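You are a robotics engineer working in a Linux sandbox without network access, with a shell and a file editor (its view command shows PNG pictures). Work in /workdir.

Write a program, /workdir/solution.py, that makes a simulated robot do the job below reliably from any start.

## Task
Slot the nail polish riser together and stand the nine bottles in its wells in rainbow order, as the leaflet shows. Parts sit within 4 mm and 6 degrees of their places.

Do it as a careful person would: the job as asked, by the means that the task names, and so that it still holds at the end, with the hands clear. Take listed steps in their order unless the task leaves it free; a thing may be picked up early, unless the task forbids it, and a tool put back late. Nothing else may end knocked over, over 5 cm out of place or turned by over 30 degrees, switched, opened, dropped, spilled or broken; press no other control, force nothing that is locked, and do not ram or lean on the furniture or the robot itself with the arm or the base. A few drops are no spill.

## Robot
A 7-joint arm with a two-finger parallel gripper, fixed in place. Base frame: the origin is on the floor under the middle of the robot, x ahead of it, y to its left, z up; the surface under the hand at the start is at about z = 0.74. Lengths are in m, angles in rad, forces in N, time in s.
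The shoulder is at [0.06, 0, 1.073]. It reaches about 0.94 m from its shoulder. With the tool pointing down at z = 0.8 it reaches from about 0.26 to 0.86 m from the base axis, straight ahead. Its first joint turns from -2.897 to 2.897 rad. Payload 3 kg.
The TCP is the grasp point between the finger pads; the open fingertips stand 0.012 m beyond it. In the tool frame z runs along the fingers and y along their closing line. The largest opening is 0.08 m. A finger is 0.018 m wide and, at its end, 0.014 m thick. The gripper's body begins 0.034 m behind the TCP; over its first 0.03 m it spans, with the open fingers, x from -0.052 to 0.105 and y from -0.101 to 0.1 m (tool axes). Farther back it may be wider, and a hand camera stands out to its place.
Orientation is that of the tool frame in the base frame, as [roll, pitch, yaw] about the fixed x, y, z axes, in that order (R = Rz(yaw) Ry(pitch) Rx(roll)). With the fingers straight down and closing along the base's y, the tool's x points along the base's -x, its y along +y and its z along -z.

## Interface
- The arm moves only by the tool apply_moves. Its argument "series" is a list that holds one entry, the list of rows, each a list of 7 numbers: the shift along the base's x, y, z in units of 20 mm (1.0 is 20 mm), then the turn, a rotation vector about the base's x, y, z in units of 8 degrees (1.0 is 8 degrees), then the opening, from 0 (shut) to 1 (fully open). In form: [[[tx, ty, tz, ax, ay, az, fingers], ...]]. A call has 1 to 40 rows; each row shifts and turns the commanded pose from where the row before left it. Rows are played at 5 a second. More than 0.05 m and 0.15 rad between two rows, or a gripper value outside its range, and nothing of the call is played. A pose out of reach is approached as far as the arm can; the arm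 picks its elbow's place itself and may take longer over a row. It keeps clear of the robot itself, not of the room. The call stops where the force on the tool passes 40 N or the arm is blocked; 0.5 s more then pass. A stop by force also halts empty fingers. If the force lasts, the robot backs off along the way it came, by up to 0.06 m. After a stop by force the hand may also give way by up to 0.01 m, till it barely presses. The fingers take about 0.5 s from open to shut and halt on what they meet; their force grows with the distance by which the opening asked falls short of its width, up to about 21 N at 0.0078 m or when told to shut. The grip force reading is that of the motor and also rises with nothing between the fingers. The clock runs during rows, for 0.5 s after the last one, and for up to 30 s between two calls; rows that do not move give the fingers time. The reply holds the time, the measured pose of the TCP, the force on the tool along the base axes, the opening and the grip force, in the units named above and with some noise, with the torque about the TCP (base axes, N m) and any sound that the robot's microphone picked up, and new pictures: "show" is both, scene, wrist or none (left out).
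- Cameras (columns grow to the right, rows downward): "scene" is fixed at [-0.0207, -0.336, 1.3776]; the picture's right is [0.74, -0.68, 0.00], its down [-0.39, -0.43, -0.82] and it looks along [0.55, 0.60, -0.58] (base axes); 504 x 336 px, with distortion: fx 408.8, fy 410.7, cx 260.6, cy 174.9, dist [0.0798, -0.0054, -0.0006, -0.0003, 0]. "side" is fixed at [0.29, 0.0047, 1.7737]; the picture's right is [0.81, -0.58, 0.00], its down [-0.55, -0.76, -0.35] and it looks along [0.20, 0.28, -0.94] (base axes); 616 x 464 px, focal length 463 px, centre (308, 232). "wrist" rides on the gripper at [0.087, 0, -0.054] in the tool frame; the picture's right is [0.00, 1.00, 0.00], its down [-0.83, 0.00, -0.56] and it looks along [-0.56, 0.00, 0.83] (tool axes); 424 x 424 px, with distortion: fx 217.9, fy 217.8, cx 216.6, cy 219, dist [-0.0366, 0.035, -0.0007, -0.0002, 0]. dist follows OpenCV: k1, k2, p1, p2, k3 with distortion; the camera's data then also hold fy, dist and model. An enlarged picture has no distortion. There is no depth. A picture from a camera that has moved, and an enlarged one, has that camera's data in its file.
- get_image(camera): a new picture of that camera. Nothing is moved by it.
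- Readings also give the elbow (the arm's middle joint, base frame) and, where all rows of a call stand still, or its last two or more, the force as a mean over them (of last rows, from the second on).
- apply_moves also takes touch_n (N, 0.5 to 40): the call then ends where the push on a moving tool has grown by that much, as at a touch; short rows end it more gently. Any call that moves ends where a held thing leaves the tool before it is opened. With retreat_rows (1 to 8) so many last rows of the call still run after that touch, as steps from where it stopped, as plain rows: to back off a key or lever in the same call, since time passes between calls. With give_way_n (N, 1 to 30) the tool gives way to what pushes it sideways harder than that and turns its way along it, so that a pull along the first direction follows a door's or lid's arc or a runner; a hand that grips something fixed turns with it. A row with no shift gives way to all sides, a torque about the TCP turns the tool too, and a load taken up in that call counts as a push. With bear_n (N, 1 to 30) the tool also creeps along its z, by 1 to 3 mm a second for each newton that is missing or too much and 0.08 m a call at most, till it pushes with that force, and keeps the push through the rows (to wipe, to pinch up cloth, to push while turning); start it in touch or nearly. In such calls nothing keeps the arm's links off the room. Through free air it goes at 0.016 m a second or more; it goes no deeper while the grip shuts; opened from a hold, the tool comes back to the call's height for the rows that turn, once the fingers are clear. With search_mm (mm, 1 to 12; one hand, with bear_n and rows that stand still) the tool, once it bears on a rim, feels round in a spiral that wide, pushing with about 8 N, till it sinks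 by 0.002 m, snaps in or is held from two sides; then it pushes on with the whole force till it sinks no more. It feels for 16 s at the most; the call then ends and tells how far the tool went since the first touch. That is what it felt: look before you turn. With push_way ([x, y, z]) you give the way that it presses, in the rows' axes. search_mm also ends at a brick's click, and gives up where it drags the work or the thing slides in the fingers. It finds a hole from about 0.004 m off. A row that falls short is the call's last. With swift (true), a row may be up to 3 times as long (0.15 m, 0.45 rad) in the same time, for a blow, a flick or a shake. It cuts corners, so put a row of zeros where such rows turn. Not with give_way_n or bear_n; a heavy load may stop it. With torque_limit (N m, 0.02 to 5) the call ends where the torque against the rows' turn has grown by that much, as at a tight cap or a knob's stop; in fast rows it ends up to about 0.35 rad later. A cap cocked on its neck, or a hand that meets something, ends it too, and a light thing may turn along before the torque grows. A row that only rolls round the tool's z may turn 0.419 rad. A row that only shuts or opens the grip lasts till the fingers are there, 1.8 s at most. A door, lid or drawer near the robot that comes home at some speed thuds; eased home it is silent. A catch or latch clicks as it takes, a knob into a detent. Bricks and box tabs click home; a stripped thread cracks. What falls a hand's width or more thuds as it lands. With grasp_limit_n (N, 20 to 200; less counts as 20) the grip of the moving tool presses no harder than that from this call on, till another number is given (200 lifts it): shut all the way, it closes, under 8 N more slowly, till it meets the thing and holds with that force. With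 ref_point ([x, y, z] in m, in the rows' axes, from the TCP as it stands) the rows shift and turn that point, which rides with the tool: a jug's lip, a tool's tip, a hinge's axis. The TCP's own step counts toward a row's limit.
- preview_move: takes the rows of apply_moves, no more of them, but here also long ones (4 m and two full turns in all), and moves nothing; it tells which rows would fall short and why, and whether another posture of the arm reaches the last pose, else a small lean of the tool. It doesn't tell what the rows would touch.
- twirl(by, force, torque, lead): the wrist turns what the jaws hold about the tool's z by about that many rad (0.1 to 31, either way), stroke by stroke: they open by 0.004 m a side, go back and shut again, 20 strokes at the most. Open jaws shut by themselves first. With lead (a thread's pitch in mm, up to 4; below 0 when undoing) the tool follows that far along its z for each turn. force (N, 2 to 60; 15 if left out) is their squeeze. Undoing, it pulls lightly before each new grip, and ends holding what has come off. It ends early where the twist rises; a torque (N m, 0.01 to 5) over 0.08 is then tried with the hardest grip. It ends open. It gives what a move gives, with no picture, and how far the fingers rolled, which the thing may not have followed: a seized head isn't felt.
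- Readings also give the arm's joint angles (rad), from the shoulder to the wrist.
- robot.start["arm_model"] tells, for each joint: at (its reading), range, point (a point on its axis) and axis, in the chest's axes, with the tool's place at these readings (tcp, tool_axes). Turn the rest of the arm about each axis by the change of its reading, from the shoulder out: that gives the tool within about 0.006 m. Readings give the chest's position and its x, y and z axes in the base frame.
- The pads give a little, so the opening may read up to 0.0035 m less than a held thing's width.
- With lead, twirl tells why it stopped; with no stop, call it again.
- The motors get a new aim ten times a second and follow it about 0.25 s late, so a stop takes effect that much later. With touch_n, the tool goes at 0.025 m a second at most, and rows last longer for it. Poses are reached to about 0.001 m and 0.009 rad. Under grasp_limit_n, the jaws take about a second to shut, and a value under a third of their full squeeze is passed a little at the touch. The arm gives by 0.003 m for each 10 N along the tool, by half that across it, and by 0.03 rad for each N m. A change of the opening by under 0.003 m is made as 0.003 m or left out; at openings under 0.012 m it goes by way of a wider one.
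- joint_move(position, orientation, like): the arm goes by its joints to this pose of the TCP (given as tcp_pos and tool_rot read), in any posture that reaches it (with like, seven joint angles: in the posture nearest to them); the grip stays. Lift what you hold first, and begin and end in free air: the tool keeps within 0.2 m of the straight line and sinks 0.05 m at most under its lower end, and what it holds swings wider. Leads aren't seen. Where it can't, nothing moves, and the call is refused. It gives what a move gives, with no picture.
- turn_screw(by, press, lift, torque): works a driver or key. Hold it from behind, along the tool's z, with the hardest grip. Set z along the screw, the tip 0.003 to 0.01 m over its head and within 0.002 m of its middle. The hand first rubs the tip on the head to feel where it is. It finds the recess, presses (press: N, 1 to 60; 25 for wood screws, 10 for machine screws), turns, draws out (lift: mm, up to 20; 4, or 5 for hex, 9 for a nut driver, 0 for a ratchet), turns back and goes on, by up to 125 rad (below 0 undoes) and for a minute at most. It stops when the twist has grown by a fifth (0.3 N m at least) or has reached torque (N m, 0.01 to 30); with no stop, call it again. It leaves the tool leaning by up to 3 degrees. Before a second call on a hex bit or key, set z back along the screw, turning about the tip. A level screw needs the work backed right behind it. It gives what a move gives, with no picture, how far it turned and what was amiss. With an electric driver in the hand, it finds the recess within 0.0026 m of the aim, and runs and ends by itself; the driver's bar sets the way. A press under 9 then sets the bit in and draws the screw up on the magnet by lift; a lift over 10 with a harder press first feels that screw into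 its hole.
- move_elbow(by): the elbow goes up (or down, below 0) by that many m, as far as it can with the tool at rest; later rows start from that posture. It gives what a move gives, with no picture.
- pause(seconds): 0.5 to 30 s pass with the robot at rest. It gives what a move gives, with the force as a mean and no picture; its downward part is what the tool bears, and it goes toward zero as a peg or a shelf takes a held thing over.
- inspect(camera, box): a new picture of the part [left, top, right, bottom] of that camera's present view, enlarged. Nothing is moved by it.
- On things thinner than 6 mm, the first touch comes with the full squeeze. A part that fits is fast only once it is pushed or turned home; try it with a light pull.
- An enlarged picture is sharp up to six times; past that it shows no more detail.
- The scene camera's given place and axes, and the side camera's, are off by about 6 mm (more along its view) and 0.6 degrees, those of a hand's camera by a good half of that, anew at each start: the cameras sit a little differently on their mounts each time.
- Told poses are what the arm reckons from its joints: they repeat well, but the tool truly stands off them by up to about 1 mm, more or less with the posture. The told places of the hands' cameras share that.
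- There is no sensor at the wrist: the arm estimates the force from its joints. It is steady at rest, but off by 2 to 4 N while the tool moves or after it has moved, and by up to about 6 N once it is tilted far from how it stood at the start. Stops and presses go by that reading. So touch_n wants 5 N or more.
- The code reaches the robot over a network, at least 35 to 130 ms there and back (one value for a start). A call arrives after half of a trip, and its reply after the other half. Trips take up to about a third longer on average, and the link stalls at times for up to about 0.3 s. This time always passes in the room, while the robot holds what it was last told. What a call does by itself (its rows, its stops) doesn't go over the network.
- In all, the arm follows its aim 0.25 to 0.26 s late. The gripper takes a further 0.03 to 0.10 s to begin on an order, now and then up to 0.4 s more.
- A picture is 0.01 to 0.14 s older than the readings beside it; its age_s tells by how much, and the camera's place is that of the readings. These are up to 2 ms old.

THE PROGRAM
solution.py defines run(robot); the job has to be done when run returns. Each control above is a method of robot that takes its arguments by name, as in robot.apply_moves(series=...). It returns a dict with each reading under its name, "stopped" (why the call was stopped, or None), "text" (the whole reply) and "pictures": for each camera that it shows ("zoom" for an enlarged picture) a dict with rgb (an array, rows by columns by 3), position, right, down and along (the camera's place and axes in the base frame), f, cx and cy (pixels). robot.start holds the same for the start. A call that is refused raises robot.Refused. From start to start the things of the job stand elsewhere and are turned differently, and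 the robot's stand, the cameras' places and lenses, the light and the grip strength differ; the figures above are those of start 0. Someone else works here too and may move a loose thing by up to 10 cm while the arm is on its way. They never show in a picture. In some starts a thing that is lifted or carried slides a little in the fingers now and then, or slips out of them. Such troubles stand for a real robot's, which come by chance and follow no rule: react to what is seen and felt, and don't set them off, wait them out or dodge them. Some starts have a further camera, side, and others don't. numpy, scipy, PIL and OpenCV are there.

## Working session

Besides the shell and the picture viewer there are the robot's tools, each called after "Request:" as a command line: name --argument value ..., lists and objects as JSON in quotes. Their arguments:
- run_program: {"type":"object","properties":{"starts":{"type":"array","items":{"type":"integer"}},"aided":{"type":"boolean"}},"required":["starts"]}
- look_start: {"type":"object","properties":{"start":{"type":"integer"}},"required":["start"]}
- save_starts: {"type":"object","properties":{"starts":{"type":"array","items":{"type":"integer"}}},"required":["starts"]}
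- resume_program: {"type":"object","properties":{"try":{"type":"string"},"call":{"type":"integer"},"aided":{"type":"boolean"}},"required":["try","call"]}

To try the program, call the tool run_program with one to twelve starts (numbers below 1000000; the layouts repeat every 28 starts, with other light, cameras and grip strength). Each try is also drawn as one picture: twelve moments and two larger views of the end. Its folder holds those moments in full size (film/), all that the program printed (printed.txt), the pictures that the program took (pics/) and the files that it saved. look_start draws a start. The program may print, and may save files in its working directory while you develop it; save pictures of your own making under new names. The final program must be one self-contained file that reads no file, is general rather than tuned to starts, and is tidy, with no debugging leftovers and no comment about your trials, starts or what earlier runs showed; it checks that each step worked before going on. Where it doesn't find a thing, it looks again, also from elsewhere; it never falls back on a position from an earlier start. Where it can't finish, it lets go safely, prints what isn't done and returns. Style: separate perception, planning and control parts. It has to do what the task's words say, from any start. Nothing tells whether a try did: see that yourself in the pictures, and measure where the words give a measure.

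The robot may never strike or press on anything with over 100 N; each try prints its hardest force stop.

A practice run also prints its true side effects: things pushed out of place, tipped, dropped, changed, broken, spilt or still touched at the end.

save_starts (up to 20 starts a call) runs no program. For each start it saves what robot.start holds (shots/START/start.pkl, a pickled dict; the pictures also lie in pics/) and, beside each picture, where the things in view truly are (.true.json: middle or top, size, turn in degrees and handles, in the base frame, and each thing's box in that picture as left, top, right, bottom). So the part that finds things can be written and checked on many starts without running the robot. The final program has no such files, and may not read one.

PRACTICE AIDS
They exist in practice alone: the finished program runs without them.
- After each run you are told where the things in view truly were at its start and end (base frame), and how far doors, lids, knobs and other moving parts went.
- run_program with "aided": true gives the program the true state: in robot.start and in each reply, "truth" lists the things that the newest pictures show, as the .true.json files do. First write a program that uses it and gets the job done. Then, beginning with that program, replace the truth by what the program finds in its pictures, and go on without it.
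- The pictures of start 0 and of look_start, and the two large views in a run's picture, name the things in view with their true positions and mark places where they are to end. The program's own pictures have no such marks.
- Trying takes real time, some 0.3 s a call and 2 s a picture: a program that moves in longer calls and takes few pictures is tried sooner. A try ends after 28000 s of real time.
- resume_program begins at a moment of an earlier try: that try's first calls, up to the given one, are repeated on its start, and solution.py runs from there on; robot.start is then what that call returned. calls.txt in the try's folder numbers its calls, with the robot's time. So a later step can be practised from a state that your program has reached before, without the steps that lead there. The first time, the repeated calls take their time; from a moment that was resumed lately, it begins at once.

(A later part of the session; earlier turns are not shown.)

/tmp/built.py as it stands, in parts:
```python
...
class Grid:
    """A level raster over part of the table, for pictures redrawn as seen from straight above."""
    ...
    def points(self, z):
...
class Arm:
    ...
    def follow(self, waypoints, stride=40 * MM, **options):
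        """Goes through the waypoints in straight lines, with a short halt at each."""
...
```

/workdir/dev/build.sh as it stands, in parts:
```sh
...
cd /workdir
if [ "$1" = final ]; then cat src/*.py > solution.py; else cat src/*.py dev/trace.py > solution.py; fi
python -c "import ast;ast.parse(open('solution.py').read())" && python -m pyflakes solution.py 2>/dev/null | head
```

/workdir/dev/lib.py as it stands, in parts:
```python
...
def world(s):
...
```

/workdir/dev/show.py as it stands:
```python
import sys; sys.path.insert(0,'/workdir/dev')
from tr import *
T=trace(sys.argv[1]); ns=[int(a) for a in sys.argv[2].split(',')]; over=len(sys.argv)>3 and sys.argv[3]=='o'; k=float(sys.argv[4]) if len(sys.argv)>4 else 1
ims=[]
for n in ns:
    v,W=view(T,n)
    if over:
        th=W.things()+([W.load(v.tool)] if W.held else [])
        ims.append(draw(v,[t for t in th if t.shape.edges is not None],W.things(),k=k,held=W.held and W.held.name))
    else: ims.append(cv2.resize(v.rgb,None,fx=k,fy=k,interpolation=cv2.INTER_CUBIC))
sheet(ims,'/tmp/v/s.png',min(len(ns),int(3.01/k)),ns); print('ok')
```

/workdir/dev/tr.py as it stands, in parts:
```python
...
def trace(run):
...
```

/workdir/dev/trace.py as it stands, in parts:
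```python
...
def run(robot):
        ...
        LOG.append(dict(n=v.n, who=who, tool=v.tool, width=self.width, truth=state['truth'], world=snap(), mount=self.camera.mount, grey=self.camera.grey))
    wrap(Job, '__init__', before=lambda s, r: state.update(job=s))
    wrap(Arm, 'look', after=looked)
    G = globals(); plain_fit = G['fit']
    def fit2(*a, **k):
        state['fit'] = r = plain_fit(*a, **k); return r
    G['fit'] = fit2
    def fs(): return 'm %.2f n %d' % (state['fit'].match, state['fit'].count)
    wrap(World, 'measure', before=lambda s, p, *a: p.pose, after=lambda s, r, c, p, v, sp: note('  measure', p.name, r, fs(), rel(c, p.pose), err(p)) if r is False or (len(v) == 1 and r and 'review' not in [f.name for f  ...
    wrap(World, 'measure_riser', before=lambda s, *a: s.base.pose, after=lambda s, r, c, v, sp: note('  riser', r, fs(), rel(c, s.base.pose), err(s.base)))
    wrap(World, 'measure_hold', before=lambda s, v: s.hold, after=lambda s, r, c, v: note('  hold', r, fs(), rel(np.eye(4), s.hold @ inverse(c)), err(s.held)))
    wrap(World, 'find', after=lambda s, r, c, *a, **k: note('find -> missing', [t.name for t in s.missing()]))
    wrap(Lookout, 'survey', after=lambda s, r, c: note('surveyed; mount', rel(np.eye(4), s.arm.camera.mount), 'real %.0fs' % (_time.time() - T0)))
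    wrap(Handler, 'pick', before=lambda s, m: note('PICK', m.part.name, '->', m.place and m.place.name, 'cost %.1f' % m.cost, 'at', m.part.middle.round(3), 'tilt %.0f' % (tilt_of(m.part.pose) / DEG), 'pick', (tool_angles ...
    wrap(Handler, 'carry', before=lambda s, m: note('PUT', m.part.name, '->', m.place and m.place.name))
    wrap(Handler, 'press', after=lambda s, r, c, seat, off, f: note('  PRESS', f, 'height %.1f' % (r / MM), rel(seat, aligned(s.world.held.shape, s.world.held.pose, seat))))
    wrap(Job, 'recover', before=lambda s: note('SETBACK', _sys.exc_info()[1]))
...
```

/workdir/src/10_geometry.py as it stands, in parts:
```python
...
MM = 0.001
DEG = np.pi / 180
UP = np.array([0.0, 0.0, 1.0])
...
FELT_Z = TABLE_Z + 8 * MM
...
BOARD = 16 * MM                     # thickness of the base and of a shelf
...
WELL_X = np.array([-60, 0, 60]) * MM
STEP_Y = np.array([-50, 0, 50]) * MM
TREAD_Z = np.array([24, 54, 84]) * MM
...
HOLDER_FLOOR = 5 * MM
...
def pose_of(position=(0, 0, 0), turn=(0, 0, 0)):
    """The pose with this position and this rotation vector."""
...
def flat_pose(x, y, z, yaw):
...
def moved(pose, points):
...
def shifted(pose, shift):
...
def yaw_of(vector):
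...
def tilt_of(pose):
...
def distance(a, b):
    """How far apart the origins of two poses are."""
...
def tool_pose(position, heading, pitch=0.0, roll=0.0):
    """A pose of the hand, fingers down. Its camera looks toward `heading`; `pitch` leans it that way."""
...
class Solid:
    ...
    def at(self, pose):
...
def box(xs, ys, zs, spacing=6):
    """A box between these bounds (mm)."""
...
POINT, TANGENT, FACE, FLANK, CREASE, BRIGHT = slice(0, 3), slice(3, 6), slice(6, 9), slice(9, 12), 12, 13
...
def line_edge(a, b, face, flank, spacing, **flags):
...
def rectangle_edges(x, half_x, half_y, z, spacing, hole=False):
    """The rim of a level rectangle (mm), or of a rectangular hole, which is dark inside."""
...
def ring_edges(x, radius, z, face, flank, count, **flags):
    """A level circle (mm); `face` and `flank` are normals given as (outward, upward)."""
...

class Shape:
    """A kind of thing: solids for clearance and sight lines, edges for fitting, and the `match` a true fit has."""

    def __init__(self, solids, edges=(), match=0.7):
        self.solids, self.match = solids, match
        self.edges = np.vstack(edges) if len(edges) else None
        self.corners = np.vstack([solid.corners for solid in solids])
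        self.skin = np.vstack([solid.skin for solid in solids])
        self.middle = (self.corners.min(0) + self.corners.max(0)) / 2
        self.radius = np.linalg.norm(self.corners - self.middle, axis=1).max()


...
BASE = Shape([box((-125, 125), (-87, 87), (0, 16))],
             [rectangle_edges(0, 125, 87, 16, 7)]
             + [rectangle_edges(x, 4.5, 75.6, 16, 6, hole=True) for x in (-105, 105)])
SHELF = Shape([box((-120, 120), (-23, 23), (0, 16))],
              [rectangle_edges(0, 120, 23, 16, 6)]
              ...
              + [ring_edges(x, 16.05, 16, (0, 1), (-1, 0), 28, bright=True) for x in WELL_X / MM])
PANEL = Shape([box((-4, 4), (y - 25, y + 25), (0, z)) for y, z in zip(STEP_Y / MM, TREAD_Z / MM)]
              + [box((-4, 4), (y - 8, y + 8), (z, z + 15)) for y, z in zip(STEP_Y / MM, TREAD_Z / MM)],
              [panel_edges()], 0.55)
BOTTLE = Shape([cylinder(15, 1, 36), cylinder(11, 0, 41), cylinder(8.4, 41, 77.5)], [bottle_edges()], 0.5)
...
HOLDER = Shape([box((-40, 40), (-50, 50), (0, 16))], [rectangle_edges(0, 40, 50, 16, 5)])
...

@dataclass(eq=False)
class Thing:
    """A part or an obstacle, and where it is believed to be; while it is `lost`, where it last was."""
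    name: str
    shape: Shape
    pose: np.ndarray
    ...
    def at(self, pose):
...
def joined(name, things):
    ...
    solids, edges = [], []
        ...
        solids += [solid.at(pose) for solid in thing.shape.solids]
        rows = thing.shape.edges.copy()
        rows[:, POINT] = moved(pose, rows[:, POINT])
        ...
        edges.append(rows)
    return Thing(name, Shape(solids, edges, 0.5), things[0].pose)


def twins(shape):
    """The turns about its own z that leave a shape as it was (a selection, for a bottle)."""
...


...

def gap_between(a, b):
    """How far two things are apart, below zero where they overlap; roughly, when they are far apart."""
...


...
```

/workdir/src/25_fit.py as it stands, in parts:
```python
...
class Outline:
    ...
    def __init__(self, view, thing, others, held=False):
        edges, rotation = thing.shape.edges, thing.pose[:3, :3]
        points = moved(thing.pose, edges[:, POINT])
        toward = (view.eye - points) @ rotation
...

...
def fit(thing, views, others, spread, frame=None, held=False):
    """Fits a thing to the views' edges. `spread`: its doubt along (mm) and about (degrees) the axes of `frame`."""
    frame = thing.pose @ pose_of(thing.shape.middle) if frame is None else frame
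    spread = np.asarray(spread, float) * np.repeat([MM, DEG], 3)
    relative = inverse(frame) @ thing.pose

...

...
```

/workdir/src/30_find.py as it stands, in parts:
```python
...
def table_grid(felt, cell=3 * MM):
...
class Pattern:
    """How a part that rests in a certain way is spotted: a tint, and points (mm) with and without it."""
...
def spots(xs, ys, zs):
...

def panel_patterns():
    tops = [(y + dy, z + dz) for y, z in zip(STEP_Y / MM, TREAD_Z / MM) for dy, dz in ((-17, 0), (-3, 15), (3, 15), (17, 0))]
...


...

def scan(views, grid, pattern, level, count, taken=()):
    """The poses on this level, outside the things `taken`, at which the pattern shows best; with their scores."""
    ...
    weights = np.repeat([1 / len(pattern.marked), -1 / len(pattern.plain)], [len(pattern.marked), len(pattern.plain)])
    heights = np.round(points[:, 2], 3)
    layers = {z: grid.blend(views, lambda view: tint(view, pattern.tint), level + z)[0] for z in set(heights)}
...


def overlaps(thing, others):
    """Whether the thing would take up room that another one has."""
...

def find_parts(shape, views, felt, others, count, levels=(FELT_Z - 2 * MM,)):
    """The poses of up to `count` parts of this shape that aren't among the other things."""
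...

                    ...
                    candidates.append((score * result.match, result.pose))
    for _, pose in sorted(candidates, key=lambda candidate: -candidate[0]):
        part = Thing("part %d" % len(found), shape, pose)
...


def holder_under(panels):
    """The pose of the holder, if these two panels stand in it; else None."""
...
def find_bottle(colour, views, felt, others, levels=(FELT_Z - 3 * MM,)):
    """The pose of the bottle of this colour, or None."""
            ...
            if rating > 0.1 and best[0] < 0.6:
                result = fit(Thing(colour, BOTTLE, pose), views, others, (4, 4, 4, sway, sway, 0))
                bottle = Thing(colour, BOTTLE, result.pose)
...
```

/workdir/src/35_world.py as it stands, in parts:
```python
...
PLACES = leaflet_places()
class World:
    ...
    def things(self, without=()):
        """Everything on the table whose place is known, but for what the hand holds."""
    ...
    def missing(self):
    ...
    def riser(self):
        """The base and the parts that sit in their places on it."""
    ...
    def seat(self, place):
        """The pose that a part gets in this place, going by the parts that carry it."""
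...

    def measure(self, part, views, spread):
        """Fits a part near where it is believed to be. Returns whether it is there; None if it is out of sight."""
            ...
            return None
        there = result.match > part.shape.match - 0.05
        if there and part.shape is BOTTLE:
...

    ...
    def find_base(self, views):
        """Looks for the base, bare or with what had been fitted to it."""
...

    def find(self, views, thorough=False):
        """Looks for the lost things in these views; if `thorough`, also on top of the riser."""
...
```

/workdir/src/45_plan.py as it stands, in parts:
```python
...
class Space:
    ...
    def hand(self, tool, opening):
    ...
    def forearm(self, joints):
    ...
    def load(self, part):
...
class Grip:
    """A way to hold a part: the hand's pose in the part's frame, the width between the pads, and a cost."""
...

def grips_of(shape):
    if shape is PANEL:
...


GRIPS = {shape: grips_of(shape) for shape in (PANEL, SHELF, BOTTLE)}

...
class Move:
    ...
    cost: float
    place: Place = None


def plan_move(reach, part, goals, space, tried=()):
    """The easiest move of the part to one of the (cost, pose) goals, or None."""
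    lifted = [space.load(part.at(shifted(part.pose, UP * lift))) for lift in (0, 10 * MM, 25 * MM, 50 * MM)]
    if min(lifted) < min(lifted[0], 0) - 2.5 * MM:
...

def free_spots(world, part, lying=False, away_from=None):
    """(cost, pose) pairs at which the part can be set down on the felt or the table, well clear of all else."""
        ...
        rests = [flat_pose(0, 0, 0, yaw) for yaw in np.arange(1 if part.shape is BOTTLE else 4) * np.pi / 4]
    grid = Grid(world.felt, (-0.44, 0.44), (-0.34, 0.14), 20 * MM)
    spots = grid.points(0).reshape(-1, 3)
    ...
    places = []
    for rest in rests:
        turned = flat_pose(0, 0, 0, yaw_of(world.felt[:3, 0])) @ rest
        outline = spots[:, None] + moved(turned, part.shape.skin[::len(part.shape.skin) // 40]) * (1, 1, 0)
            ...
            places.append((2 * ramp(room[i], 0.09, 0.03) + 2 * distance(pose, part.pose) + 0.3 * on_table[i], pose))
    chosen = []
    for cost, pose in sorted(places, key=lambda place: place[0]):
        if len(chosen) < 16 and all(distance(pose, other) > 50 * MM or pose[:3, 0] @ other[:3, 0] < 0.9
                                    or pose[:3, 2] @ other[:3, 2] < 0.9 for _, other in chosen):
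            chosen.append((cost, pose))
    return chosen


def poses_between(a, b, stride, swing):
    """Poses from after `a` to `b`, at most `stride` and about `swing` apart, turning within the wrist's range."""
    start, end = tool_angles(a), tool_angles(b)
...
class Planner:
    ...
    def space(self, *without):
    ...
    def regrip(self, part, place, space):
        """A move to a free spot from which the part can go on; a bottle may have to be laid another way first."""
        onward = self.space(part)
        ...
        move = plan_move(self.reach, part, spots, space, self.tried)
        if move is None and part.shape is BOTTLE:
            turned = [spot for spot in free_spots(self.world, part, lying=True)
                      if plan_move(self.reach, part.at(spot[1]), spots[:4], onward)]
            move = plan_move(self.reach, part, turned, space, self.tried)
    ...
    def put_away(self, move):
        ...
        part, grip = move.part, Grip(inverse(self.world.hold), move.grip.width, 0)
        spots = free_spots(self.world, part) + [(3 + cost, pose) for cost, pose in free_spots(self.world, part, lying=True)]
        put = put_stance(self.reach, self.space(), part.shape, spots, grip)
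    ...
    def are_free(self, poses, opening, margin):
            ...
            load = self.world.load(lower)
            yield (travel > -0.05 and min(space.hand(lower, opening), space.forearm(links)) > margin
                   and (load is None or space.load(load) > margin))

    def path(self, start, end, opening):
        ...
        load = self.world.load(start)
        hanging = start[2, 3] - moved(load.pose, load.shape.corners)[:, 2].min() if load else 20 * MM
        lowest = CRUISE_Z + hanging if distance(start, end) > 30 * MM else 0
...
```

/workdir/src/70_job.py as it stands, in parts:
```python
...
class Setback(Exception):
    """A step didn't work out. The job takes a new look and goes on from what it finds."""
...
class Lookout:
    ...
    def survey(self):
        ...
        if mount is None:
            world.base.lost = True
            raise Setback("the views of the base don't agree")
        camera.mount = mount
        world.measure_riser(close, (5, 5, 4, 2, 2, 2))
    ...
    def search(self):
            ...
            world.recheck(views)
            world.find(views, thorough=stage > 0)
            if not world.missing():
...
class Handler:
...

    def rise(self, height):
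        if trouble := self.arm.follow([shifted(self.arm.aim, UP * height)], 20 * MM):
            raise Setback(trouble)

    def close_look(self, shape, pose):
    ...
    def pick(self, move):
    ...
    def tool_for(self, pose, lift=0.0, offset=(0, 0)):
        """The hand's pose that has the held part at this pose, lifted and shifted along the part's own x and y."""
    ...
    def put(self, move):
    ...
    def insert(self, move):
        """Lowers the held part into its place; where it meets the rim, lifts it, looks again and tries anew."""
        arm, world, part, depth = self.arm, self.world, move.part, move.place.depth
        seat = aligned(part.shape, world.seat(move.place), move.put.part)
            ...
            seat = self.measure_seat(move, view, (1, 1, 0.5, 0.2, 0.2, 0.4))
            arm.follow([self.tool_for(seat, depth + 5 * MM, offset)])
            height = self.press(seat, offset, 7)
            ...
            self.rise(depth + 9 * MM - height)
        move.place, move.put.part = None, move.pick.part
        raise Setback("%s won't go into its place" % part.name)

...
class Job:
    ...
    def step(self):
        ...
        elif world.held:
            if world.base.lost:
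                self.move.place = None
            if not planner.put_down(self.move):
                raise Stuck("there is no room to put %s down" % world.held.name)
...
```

```bash
cd /workdir && cat > dev/ed.py <<'EOF'
def sub(p,a,b,n=1):
    p='/workdir/src/'+p if '/' not in p else p
    s=open(p).read(); assert s.count(a)>=1,(p,a); assert n!=1 or s.count(a)==1,('ambiguous',p,a); open(p,'w').write(s.replace(a,b))
def between(p,a,b,new):
    p='/workdir/src/'+p if '/' not in p else p
    s=open(p).read(); i=s.index(a); j=s.index(b,i) if b else len(s); open(p,'w').write(s[:i]+new+s[j:])
EOF
PYTHONPATH=dev python - <<'EOF'
from ed import *
G='10_geometry.py'
sub(G,'''class Shape:
    """A kind of thing: solids for clearance and sight lines, edges for fitting, and the `match` a true fit has."""

    def __init__(self, solids, edges=(), match=0.7):
        self.solids, self.match = solids, match
        self.edges = np.vstack(edges) if len(edges) else None
''','''def moved_edges(pose, edges):
    rows = np.vstack(edges)
    rows[:, POINT] = moved(pose, rows[:, POINT])
    for direction in (TANGENT, FACE, FLANK):
        rows[:, direction] = rows[:, direction] @ pose[:3, :3].T
    return rows


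class Shape:
    """A kind of thing: solids for clearance and sight lines, edges for fitting, and the `match` a true fit has.

    The edges of its `underside` lie in shadow and count only when it has turned over.
    """

    def __init__(self, solids, edges=(), match=0.7, underside=()):
        self.solids, self.match = solids, match
        self.edges, self.all_edges = (np.vstack([np.zeros((0, 14)), *rows]) for rows in (edges, (*edges, *underside)))
''')
between(G,'SHELF = Shape(','PANEL = Shape(','''SHELF_FACE = [rectangle_edges(0, 120, 23, 16, 6)] + [rectangle_edges(x, 4.75, 8.75, 16, 3, hole=True) for x in (-105, 105)]
SHELF = Shape([box((-120, 120), (-23, 23), (0, 16))],
              SHELF_FACE + [ring_edges(x, 16.05, 16, (0, 1), (-1, 0), 28, bright=True) for x in WELL_X / MM],
              underside=[moved_edges(pose_of(UP * BOARD, (np.pi, 0, 0)), SHELF_FACE)]
              + [line_edge((x, y, 0), (x, y, 16), (x, 0, 0), (0, y, 0), 4) for x in (-120, 120) for y in (-23, 23)])
''')
between(G,'        rows = thing.shape.edges.copy()','    return Thing(name, Shape(solids','''        edges.append(moved_edges(pose, [thing.shape.edges]))
''')
sub(G,'''def twins(shape):''','''def resting(shape, *turns):
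    """The pose of a shape on the level z = 0, its middle over the origin, after these turns (degrees about x, y)."""
    pose = pose_of(turn=Rotation.from_euler("xy", turns, degrees=True).as_rotvec())
    return shifted(pose, -np.append(moved(pose, shape.middle)[:2], moved(pose, shape.corners)[:, 2].min()))


def twins(shape):''')
F='25_fit.py'
sub(F,'''        edges, rotation = thing.shape.edges, thing.pose[:3, :3]
''','''        edges = thing.shape.edges if tilt_of(thing.pose) < 50 * DEG else thing.shape.all_edges
        rotation = thing.pose[:3, :3]
''')
sub(F,'''    frame = thing.pose @ pose_of(thing.shape.middle) if frame is None else frame
''','''    frame = flat_pose(*thing.middle, yaw_of(thing.pose[:3, 0])) if frame is None else frame
''')
D='30_find.py'
sub(D,'(4, 4, 4, sway, sway, 0))','(4, 4, 4, sway, sway, sway))')
between(D,'def panel_patterns():','def scan(','''def standing_panel():
    tops = [(y + dy, z + dz) for y, z in zip(STEP_Y / MM, TREAD_Z / MM) for dy, dz in ((-17, 0), (-3, 15), (3, 15), (17, 0))]
    return Pattern("ridge", [(0, y, z) for y, z in tops], [(x, y, z) for x in (-13, 13) for y, z in tops],
                   shifted(resting(PANEL, 0, 0), UP * HOLDER_FLOOR), 2 * np.pi)


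def fallen_panel(about_x, about_y, end_up=0):
    tops = [(y + dy, z + dz) for y, z in zip(STEP_Y / MM, TREAD_Z / MM) for dy, dz in ((-17, 0), (0, 15), (17, 0))]
    inside = [(y, z - 6) for y, z in tops] + [(y, 6) for y in range(-68, 69, 34)] + [(68, 30), (68, 55)]
    outside = [(y, z + 9) for y, z in tops] + [(y, -9) for y in range(-68, 69, 34)] + [(84, 20), (84, 60), (-84, 12)]
    return Pattern("white", [(0, y, z) for y, z in inside], [(0, y, z) for y, z in outside],
                   resting(PANEL, about_x, about_y, end_up), 2 * np.pi)


def shelf_pattern(about_x, about_y):
    wells, z = spots((-68, -52, -8, 8, 52, 68), (-8, 8), [16]), 16
    if abs(about_x) > 90:
        wells, z = [], 0
    return Pattern("hollow", wells + spots((-105, 105), (-4, 0, 4), [z]),
                   spots((-88, -30, 30, 88), (-14, 0, 14), [z]) + spots((-105, 105), (-16, 16), [z]),
                   resting(SHELF, about_x, about_y), 2 * np.pi if about_y or about_x % 180 else np.pi)


# How each shape usually rests, and how else it may have come to rest after a fall.
PATTERNS = {
    BASE: [Pattern("hollow", spots((-105, 105), range(-66, 67, 22), [16]),
                   spots((-116, -93, 93, 116), range(-66, 67, 33), [16]) + spots((-105, 105), (-82, 82), [16]))],
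    SHELF: [shelf_pattern(0, 0)],
    PANEL: [standing_panel(), fallen_panel(0, -90), fallen_panel(0, 90)],
}
ODD_PATTERNS = {
    BASE: [],
    SHELF: [shelf_pattern(*turns) for turns in ((180, 0), (0, 11), (0, 22), (0, 33), (25, 0), (55, 0), (85, 0),
                                                (25, 15), (-25, 15), (180, 11), (180, 22))],
    PANEL: [fallen_panel(0, side * lean, end_up) for side in (-1, 1)
            for lean, end_up in ((20, 0), (45, 0), (70, 0), (110, 0), (90, -22), (90, 22), (60, -22), (60, 22))],
}


''')
sub(G,'''(degrees about x, y)."""
    pose = pose_of(turn=Rotation.from_euler("xy", turns, degrees=True).as_rotvec())''','''(degrees about x, y, x)."""
    pose = pose_of(turn=Rotation.from_euler("xyx"[:len(turns)], turns, degrees=True).as_rotvec())''')
between(D,'def find_parts(','    for _, pose in sorted(candidates','''def find_parts(shape, views, felt, others, count, levels=(FELT_Z - 2 * MM,), odd=False):
    """The poses of up to `count` parts of this shape that aren't among the other things; if `odd`, of fallen ones."""
    def is_new(pose, things):
        return not any(thing.shape is shape and distance(thing.pose, pose) < 15 * MM for thing in things)

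    patterns, tries, least, spread = ((ODD_PATTERNS, 3, 0.3, (5, 5, 7, 10, 10, 4)) if odd else
                                      (PATTERNS, 10, 0.5, (3, 3, 4, 3, 3, 3)))
    candidates, found = [], []
    for pattern, level in itertools.product(patterns[shape], levels):
        for score, pose in scan(views, table_grid(felt), pattern, level, tries, others if odd else ()):
            if score > least and is_new(pose, others):
                result = fit(Thing("part", shape, pose), views, others, spread)
                if result.match > shape.match and result.shown > 0.3:
                    candidates.append((score * result.match, result.pose))
''')
sub(D,'heights = np.round(points[:, 2], 3)','heights = np.round(points[:, 2] / (4 * MM)) * 4 * MM')
W='35_world.py'
between(W,'    def find(self, views, thorough=False):',None,'''    def find_in_places(self, views):
        """Looks for lost parts that have dropped into a place of the riser or onto its rim."""
        for place, rim in itertools.product(PLACES, (False, True)):
            pose = shifted(self.seat(place), UP * place.depth * rim)
            for part in self.missing():
                guess = part.at(pose)
                if part.shape is place.shape and not overlaps(guess, self.things()):
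                    if self.measure(guess, views, (2, 2, 3, 3, 3, 2), doubt=0) and not overlaps(guess, self.things()):
                        part.pose, part.lost = guess.pose, False

    def find(self, views, thorough=False):
        """Looks for the lost things in these views; if `thorough`, also for fallen ones and on top of the riser."""
        if self.base.lost:
            self.find_base(views)
        if thorough and not self.base.lost:
            self.find_in_places(views)
        levels = [FELT_Z - 2 * MM] + [FELT_Z + z for z in (BOARD, *(TREAD_Z + 22 * MM)) if thorough]
        for odd, shape in itertools.product({False, thorough}, (SHELF, PANEL)):
            wanted = [part for part in self.missing() if part.shape is shape]
            others = self.things(without=self.clutter.values())
            poses = find_parts(shape, views, self.felt, others, len(wanted), levels[:3] if odd else levels, odd) if wanted else []
            for part, pose in zip(wanted, poses):
                part.pose, part.lost = pose, False
            if shape is PANEL and len(poses) == 2 and (holder := holder_under(poses)) is not None:
                self.clutter["holder"] = Thing("holder", HOLDER, holder)
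        for bottle in self.missing():
            pose = find_bottle(bottle.name, views, self.felt, self.things(), levels) if bottle.shape is BOTTLE else None
            if pose is not None:
                bottle.pose, bottle.lost = pose, False
''')
sub(W,'itertools.product({False, thorough}, (SHELF, PANEL))','itertools.product((False, True)[:1 + thorough], (SHELF, PANEL))')
sub(W,'def measure(self, part, views, spread):','def measure(self, part, views, spread, doubt=0.05):')
sub(W,'part.shape.match - 0.05','part.shape.match - doubt')
P='45_plan.py'
between(P,'def grips_of(shape):','GRIPS = {','''def tip_grip(edge, heading, pitch, width, cost):
    """A slanted grip with the fingertips' lower edge at this point; in mm and degrees."""
    pose = tool_pose((0, 0, 0), heading * DEG, pitch * DEG)
    return Grip(shifted(pose, (np.array(edge) - pose[:3, :3] @ (-9, 0, 12)) * MM), width * MM, cost)


def panel_grips():
    """By the faces of the high end; or, lying flat, by the sides of the highest tab."""
    standing = [Grip(tool_pose((0, y * MM, z * MM), heading * DEG, pitch * DEG), 8 * MM, cost + abs(pitch) / 30)
                for y, z, heading, cost in ((36, 74, 90, 0), (50, 78, 90, 0.5), (36, 74, -90, 2))
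                for pitch in (0, -15, 15, -30, 30)]
    return standing + [tip_grip((side * depth, 50, z), heading, pitch, 16, 5 - depth)
                       for side, heading in ((-1, 180), (1, 0)) for depth in (2.8, 1.5, 0.2)
                       for pitch, z in ((-45, 92.5), (-55, 95.5), (-62, 98.7), (-90, 103.5))]


def shelf_grips():
    """Across its width from above; or slantwise by an end, to stand it on the other one and so turn it over."""
    level = [Grip(tool_pose((x * MM, 0, BOARD + abs(pitch) / 15 * MM), 0, pitch * DEG), 46 * MM, (x / 45) ** 2 + abs(pitch) / 30)
             for x in (0, -20, 20, -40, 40, -60, 60, -85, 85) for pitch in (0, -12, 12, -24, 24, -36, 36)]
    by_end = [tip_grip((96, 0, z), heading, pitch, 46, 7) for z, heading, pitch in ((2.5, 0, 45), (13.5, 180, -135))]
    on_edge = [Grip(pose_of(UP * BOARD / 2, (side * np.pi / 2, 0, 0)) @ tip_grip((96, 0, 0), 0, 45, 0, 0).pose, BOARD, 7)
               for side in (-1, 1)]
    return level + by_end + on_edge


def bottle_grips():
    """By the cap, from above or at a slant that lets it be picked up lying and put down standing; or by the body."""
    steep = [Grip(tool_pose((0, 0, 68 * MM), 0, pitch * DEG), 17.5 * MM, abs(pitch) / 30) for pitch in (0, -10, 10, -22, 22)]
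    slanted = [Grip(tool_pose((np.sign(pitch) * 3 * MM, 0, 65 * MM), 0, pitch * DEG), 17.5 * MM, 1)
               for pitch in (-35, 35, -42, 42, -50, 50, -58, 58, -66, 66)]
    return steep + slanted + [Grip(tool_pose((0, 0, 22 * MM), 0, pitch * DEG), 30 * MM, 3) for pitch in (-90, 90)]


''')
between(P,'GRIPS = {','\n\n\n@dataclass\nclass Stance','''GRIPS = {PANEL: panel_grips(), SHELF: shelf_grips(), BOTTLE: bottle_grips()}
# The ways to set a part down: as it goes into the riser, and in between when it has to be turned for that.
UPRIGHT = {shape: [flat_pose(0, 0, 0, yaw * DEG) for yaw in range(0, turn, 45)]
           for shape, turn in ((PANEL, 360), (SHELF, 180), (BOTTLE, 45))}
SIDEWAYS = {shape: [flat_pose(0, 0, 0, yaw * DEG) @ resting(shape, 0, side) for yaw in range(0, 360, 45) for side in sides]
            for shape, sides in ((PANEL, (-90, 90)), (SHELF, (90,)), (BOTTLE, (90,)))}''')
between(P,'def free_spots(','    grid = Grid(world.felt','''def free_spots(world, part, rests=UPRIGHT, away_from=None):
    """(cost, pose) pairs at which the part can be set down on the felt or the table, well clear of all else."""
''')
sub(P,'    for rest in rests:\n','    for rest in rests[part.shape]:\n')
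between(P,'    chosen = []\n','def poses_between','''    chosen = []
    for cost, pose in sorted(places, key=lambda place: place[0]):
        if all(distance(pose, other) > 70 * MM or not np.allclose(pose[:3, :3], other[:3, :3]) for _, other in chosen):
            chosen.append((cost, pose))
            if len(chosen) == 12 + 3 * len(rests[part.shape]):
                break
    return chosen


''')
sub(P,'a bottle may have to be laid another way first.','it may have to be laid another way first.')
sub(P,'''        if move is None and part.shape is BOTTLE:
            turned = [spot for spot in free_spots(self.world, part, lying=True)
''','''        if move is None and tilt_of(part.pose) > 20 * DEG:
            turned = [spot for spot in free_spots(self.world, part, SIDEWAYS)
''')
sub(P,'free_spots(self.world, part, lying=True)]','free_spots(self.world, part, SIDEWAYS)]')
sub(P,'''            yield (travel > -0.05 and min(space.hand(lower, opening), space.forearm(links)) > margin
                   and (load is None or space.load(load) > margin))''','''            yield (travel > -0.05 and min(space.hand(lower, opening), space.forearm(links)) > margin
                   and (load is None or min(space.load(load), lowest_of(load) - FELT_Z) > margin))''')
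sub(P,'start[2, 3] - moved(load.pose, load.shape.corners)[:, 2].min() if load','start[2, 3] - lowest_of(load) if load')
sub(G,'''def gap_between(a, b):''','''def lowest_of(thing):
    return moved(thing.pose, thing.shape.corners)[:, 2].min()


def gap_between(a, b):''')
J='70_job.py'
sub(J,'''    def rise(self, height):
        if trouble := self.arm.follow([shifted(self.arm.aim, UP * height)], 20 * MM):
            raise Setback(trouble)
''','''    def go(self, pose):
        if trouble := self.arm.follow([pose], 20 * MM):
            raise Setback(trouble)

    def rise(self, height):
        self.go(shifted(self.arm.aim, UP * height))
''')
sub(J,'arm.follow([self.tool_for(seat, depth + 5 * MM, offset)])','self.go(self.tool_for(seat, depth + 5 * MM, offset))')
sub(J,'arm, world, part, depth = self.arm, self.world, move.part, move.place.depth','world, part, depth = self.world, move.part, move.place.depth')
sub(J,'''            if world.base.lost:
                self.move.place = None
''','')
sub(J,'''            world.base.lost = True
            raise Setback("the riser is no longer''','''            world.base.lost = True
            move.call_off()
            raise Setback("the riser is no longer''')
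sub(J,'''        move.place, move.put.part = None, move.pick.part
''','''        move.call_off()
''')
sub(P,'''    place: Place = None
''','''    place: Place = None

    def call_off(self):
        """Sends the part back to where it came from."""
        self.place, self.put.part = None, self.pick.part
''')
sub(J,'world.find(views, thorough=stage > 0)','world.find(views, thorough=True)')
sub('dev/trace.py','lambda s, r, c, p, v, sp:','lambda s, r, c, p, v, sp, doubt=1:')
sub('dev/trace.py','before=lambda s, p, *a: p.pose','before=lambda s, p, *a, **k: p.pose')
sub('dev/trace.py',"if r is False or (len(v)","if (r is False and doubt) or (len(v)")
EOF
sed -i 's/t.shape.edges is not None/len(t.shape.edges)/' dev/show.py; dev/build.sh; cat /tmp/t13.py | head -40; cat /tmp/t6.py | head -50
```

```text
import sys; sys.path.insert(0,'/workdir/dev')
from lib import *
import json
def layout(s):
    seen=[]
    for d in glob.glob('shots/*'):
        if int(d.split('/')[1])%28!=s: continue
        for f in glob.glob(d+'/pics/*.true.json'):
            for t in json.load(open(f))['things']:
                if not any(t['name']==u['name'] and np.linalg.norm(np.subtract(t['centre'],u['centre']))<.01 for u in seen): seen.append(t)
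    return seen
def make(s):
    T=truth_things(layout(s)); st=pickle.load(open(f'shots/{s}/start.pkl','rb'))
    P=[t for t in T if t.shape is PANEL]
    if s in LOGS or len(P)<2: 
        if s in LOGS: return full_world(s)[1:]
        return None,None
    ps=[t.pose for t in P]; H=holder_under(ps); felt=H@pose_of((-.385,.083,-.008))
    W=World(felt); W.clutter['holder']=Thing('holder',HOLDER,H); W.clutter['cloth']=Thing('cloth',Shape([box((-700,-455),(-150,70),(0,70),12)]),felt)
    b=[t for t in T if t.shape is BASE][0]; W.base.pose=aligned(BASE,b.pose,flat_pose(0,0,0,yaw_of(b.pose[:3,3])-np.pi/2)); W.base.lost=False
    rng=np.random.default_rng(s)
    for sh in (PANEL,SHELF,BOTTLE):
        c=[t for t in T if t.shape is sh]; rng.shuffle(c)
        for p,t in zip([p for p in W.parts if p.shape is sh],c):
            p.pose,p.lost=t.pose,False
            if sh is BOTTLE and t.t['tilt']>80: p.pose=pose_of(t.t['centre'])@flat_pose(0,0,0,t.t['yaw']*DEG)@pose_of(turn=(np.pi/2,0,0))@pose_of((0,0,-.039))
    return W,Reach(st)
if __name__=='__main__':
  for s in map(int,sys.argv[1:]):
    W,reach=make(s)
    if W is None: print(s,'no data'); continue
    pl=Planner(reach,W); out=[]; t0=time.time()
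    for k in range(24):
        if not pl.open_places(): break
        m=pl.next_move()
        if m is None: out.append('STUCK '+str([p.name for p in pl.open_places()])); break
        m.part.pose=m.put.part; q=Rotation.from_matrix(m.grip.pose[:3,:3]); a=np.arctan2(m.grip.pose[0,2]+m.grip.pose[1,2],-m.grip.pose[2,2])/DEG
        if m.cost>2 or not m.place: out.append('%s%s %.1f(p%.0f x%.0f o%.0f %.1f/%.1f)'%('' if m.place else 'PARK ',m.part.name,m.cost,a,m.grip.pose[0,3]/MM,(m.pick.opening-m.grip.width)/MM,m.pick.cost,m.put.cost))
    print(s,'%.0fs'%(time.time()-t0),[p.name for p in W.missing()] or '',' '.join(out),flush=True)
import sys; sys.path.insert(0,'/workdir/dev')
from lib import *
W={}
for s in (LOGS if len(sys.argv)<2 else map(int,sys.argv[1:])):
    D=load(s); V=D['views']; T=D['things']; t0=time.time()
    def err(shape,pose):
        c=moved(pose,shape.middle); t=min((t for t in T if t.shape is shape),key=lambda t:np.linalg.norm(t.middle-c))
        return t,(c-np.array(t.t['centre']))/MM
    felt,sc=find_felt(V[:3]); D['cam'].grey=felt_grey(V[:3],felt)
    cands=[p for v in V[:3] for p in find_parts(BASE,[v],felt,[],1)]
    base=Thing('base',BASE,cands[0]); D['cam'].mount=calibrate(base,V[:8],[])
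    base.pose=fit(base,V[3:8],[],(5,5,4,2,2,2)).pose
    f=fit(Thing('felt',FELT,felt),V[:3],[base],(8,8,0,0,0,1.2)); felt=f.pose
    known=[base]; print(s,'felt %.2f %.2f'%(sc,f.match),err(FELT,felt)[1],'bases',len(cands),err(BASE,base.pose)[1],'%.0fs'%(time.time()-t0))
    c=find_cloth(V[:3],felt)
    for shape,n,nm in ((SHELF,3,'shelf'),(PANEL,2,'panel')):
        ps=find_parts(shape,V[:3],felt,known,n)
        known+=[Thing(f'{nm}{i}',shape,p) for i,p in enumerate(ps)]
        if len(ps)!=n: print('  ',nm,len(ps),*[err(shape,p)[1].round(1) for p in ps if any(t.shape is shape for t in T)],'%.0fs'%(time.time()-t0))
    known+=[c,Thing('holder',HOLDER,holder_under(ps))]; o=[]
    for col in COLOURS:
        p=find_bottle(col,V[:3]+V[8:10],felt,known)
        if p is None: o.append(col+' MISSING'); continue
        known.append(Thing(col,BOTTLE,p)); t,e=err(BOTTLE,p); o.append('%s %.1f %.1f t%.0f/%.0f'%(col[:3],np.hypot(*e[:2]),e[2],tilt_of(p)/DEG,t.t['tilt']))
    print('  ',' | '.join(o),'%.0fs'%(time.time()-t0))
    W[s]=dict(cam=(D['cam'].mount,D['cam'].grey),felt=felt,things=[(t.name,t.pose) for t in known if t.name!='cloth'],cloth=None if c is None else (c.shape.corners.min(0),c.shape.corners.max(0)))
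pickle.dump(W,open('/tmp/worlds.pkl','wb'))
print([w['cloth'] for w in W.values()][:3])
```

```bash
cd /workdir && (python /tmp/t6.py 2>&1 | cut -c1-220 | head -40 > /tmp/o1.txt &) ; timeout 560 python /tmp/t13.py 0 4 8 10 11 12 13 14 17 18 2>&1 | cut -c1-330; cat /tmp/o1.txt
```

```text
0 26s  pink 2.2(p-22 x0 o16 0.4/1.1)
4 88s  shelf 2 2.5(p24 x-40 o16 0.5/0.4) PARK teal 0.9(p0 x0 o16 0.0/0.9) PARK yellow 4.0(p90 x0 o16 0.1/1.0) yellow 2.8(p42 x-3 o16 0.8/1.0)
8 51s  PARK pink 2.1(p-10 x0 o16 0.9/0.8) blue 4.9(p66 x-3 o5 1.9/1.9)
10 28s  purple 2.1(p0 x0 o16 0.8/1.4)
11 23s  STUCK ['top shelf']
12 28s  shelf 2 3.0(p-36 x20 o16 1.0/0.6)
13 22s  shelf 1 3.8(p-24 x40 o16 1.8/0.4)
14 29s  shelf 1 2.3(p0 x-60 o16 0.5/0.0) shelf 2 3.3(p0 x-60 o16 1.5/0.0) blue 2.9(p50 x-3 o16 0.7/1.1)
17 14s  pink 4.3(p-66 x3 o16 2.0/1.3)
18 22s  shelf 2 4.1(p-36 x40 o16 1.3/0.8)
0 felt 0.73 0.69 [-2.52 -2.32  0.  ] bases 3 [-0.43 -0.26 -1.09] 7s
   red 1.0 1.0 t0/0 | ora 1.4 0.9 t0/0 | yel 0.8 1.0 t0/0 | gre 1.5 1.3 t0/0 | tea 0.6 0.9 t0/0 | blu 0.6 0.8 t0/0 | pur 0.7 0.8 t0/0 | pin 0.2 1.0 t0/0 | bla 1.8 1.6 t1/0 14s
14 felt 0.59 0.70 [-2.24 -2.47  0.  ] bases 3 [-0.3   0.29 -1.51] 7s
   red 0.1 -0.3 t0/0 | ora 0.5 -0.2 t0/0 | yel 0.4 -0.5 t0/0 | gre 0.2 -0.3 t0/0 | tea 0.3 -0.7 t9/9 | blu 0.4 -0.6 t41/41 | pur 0.6 -0.4 t1/0 | pin 0.9 -0.1 t0/0 | bla 0.5 -0.1 t0/0 17s
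17 felt 0.71 0.78 [-2.79  0.88  0.  ] bases 3 [-0.51  0.2  -0.24] 7s
   red 1.0 1.0 t0/0 | ora 1.0 1.0 t0/0 | yel 0.9 0.6 t0/0 | gre 0.8 1.3 t0/0 | tea 1.0 0.6 t1/0 | blu 1.0 0.9 t0/0 | pur 1.1 0.4 t1/0 | pin 0.7 0.3 t90/90 | bla 0.9 1.5 t0/0 16s
18 felt 0.68 0.72 [0.38 2.82 0.  ] bases 3 [-0.13 -0.54  0.16] 8s
   red 0.4 0.6 t0/0 | ora 1.1 0.4 t0/0 | yel 1.0 0.6 t0/0 | gre 0.8 0.8 t0/0 | tea 0.3 0.4 t0/0 | blu 0.8 0.6 t0/0 | pur 0.5 0.4 t0/0 | pin 0.9 0.5 t0/0 | bla 0.2 0.7 t1/0 16s
13 felt 0.81 0.74 [-0.54 -1.82  0.  ] bases 3 [ 0.01  0.25 -1.68] 8s
   red 0.4 -1.2 t0/0 | ora 0.9 -0.7 t1/0 | yel 1.1 -1.2 t0/0 | gre 0.7 -1.3 t0/0 | tea 1.0 -1.3 t0/0 | blu 0.8 -1.2 t0/0 | pur 0.3 -1.2 t0/0 | pin 0.5 -1.6 t0/0 | bla 0.4 -1.2 t0/0 17s
21 felt 0.77 0.70 [-0.97  1.73  0.  ] bases 3 [ 0.41 -0.12  0.2 ] 7s
   red 0.5 1.2 t0/0 | ora 0.4 0.9 t0/0 | yel 0.4 1.3 t0/0 | gre 0.7 1.1 t0/0 | tea 0.3 1.5 t1/0 | blu 0.7 1.6 t0/0 | pur 0.3 1.5 t0/0 | pin 0.5 0.8 t0/0 | bla 0.6 1.5 t0/0 16s
22 felt 0.68 0.62 [-1.8   2.48  0.  ] bases 2 [ 0.04 -0.27 -0.37] 8s
   red 1.2 0.9 t0/0 | ora 0.8 1.1 t0/0 | yel 0.8 -0.2 t0/0 | gre 0.9 1.3 t1/0 | tea 0.7 0.7 t0/0 | blu 0.6 0.8 t0/0 | pur 1.1 -0.6 t88/90 | pin 0.6 0.8 t0/0 | bla 1.2 1.2 t0/0 17s
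24 felt 0.70 0.75 [-1.54 -0.8   0.  ] bases 3 [-0.46  0.28  0.45] 8s
   red 0.5 0.9 t0/0 | ora 0.3 0.8 t0/0 | yel 0.4 0.6 t0/0 | gre 0.4 0.8 t0/0 | tea 0.3 1.2 t0/0 | blu 0.9 0.7 t1/0 | pur 0.4 0.6 t0/0 | pin 0.5 0.5 t0/0 | bla 0.1 1.6 t0/0 17s
27 felt 0.71 0.83 [ 0.02 -2.47  0.  ] bases 3 [-0.02 -0.54 -0.11] 8s
   red 0.3 0.9 t0/0 | ora 0.6 0.7 t0/0 | yel 0.9 0.8 t0/0 | gre 1.0 0.6 t0/0 | tea 0.8 0.6 t0/0 | blu 1.1 0.7 t0/0 | pur 0.7 0.8 t0/0 | pin 1.2 1.0 t0/0 | bla 0.8 1.3 t0/0 18s
4 felt 0.64 0.57 [0.56 5.   0.  ] bases 3 [ 0.24  0.05 -1.69] 9s
   red 0.6 -0.1 t1/0 | ora 0.1 -0.6 t0/0 | yel 0.7 -1.0 t90/90 | gre 0.1 -0.6 t1/0 | tea 0.3 -0.4 t0/0 | blu 0.1 -0.3 t0/0 | pur 0.4 -0.3 t0/0 | pin 0.3 -0.7 t0/0 | bla 0.2 0.1 t0/0 18s
7 felt 0.60 0.69 [-1.92 -1.36  0.  ] bases 3 [-0.45  0.5  -0.65] 9s
   red 0.5 0.7 t0/0 | ora 0.5 0.4 t0/0 | yel 0.6 0.4 t0/0 | gre 0.3 1.1 t0/0 | tea 0.6 0.9 t1/0 | blu 0.4 0.8 t0/0 | pur 0.9 1.0 t0/0 | pin 0.5 0.9 t0/0 | bla 0.7 1.1 t1/0 18s
70 felt 0.57 0.70 [-1.53 -2.61  0.  ] bases 3 [-0.57 -0.67 -0.62] 8s
   red 1.3 0.4 t0/0 | ora 1.7 0.5 t0/0 | yel 1.1 0.7 t0/0 | gre 1.4 0.4 t0/0 | tea 1.0 0.5 t9/9 | blu 1.2 0.8 t41/41 | pur 1.4 0.6 t0/0 | pin 1.2 1.1 t0/0 | bla 1.6 0.8 t0/0 17s
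[(array([-0.66, -0.15,  0.  ]), array([-0.45,  0.07,  0.07])), (array([-0.66, -0.15,  0.  ]), array([-0.46,  0.07,  0.07])), (array([-0.63, -0.12,  0.  ]), array([-0.46,  0.07,  0.07]))]
```

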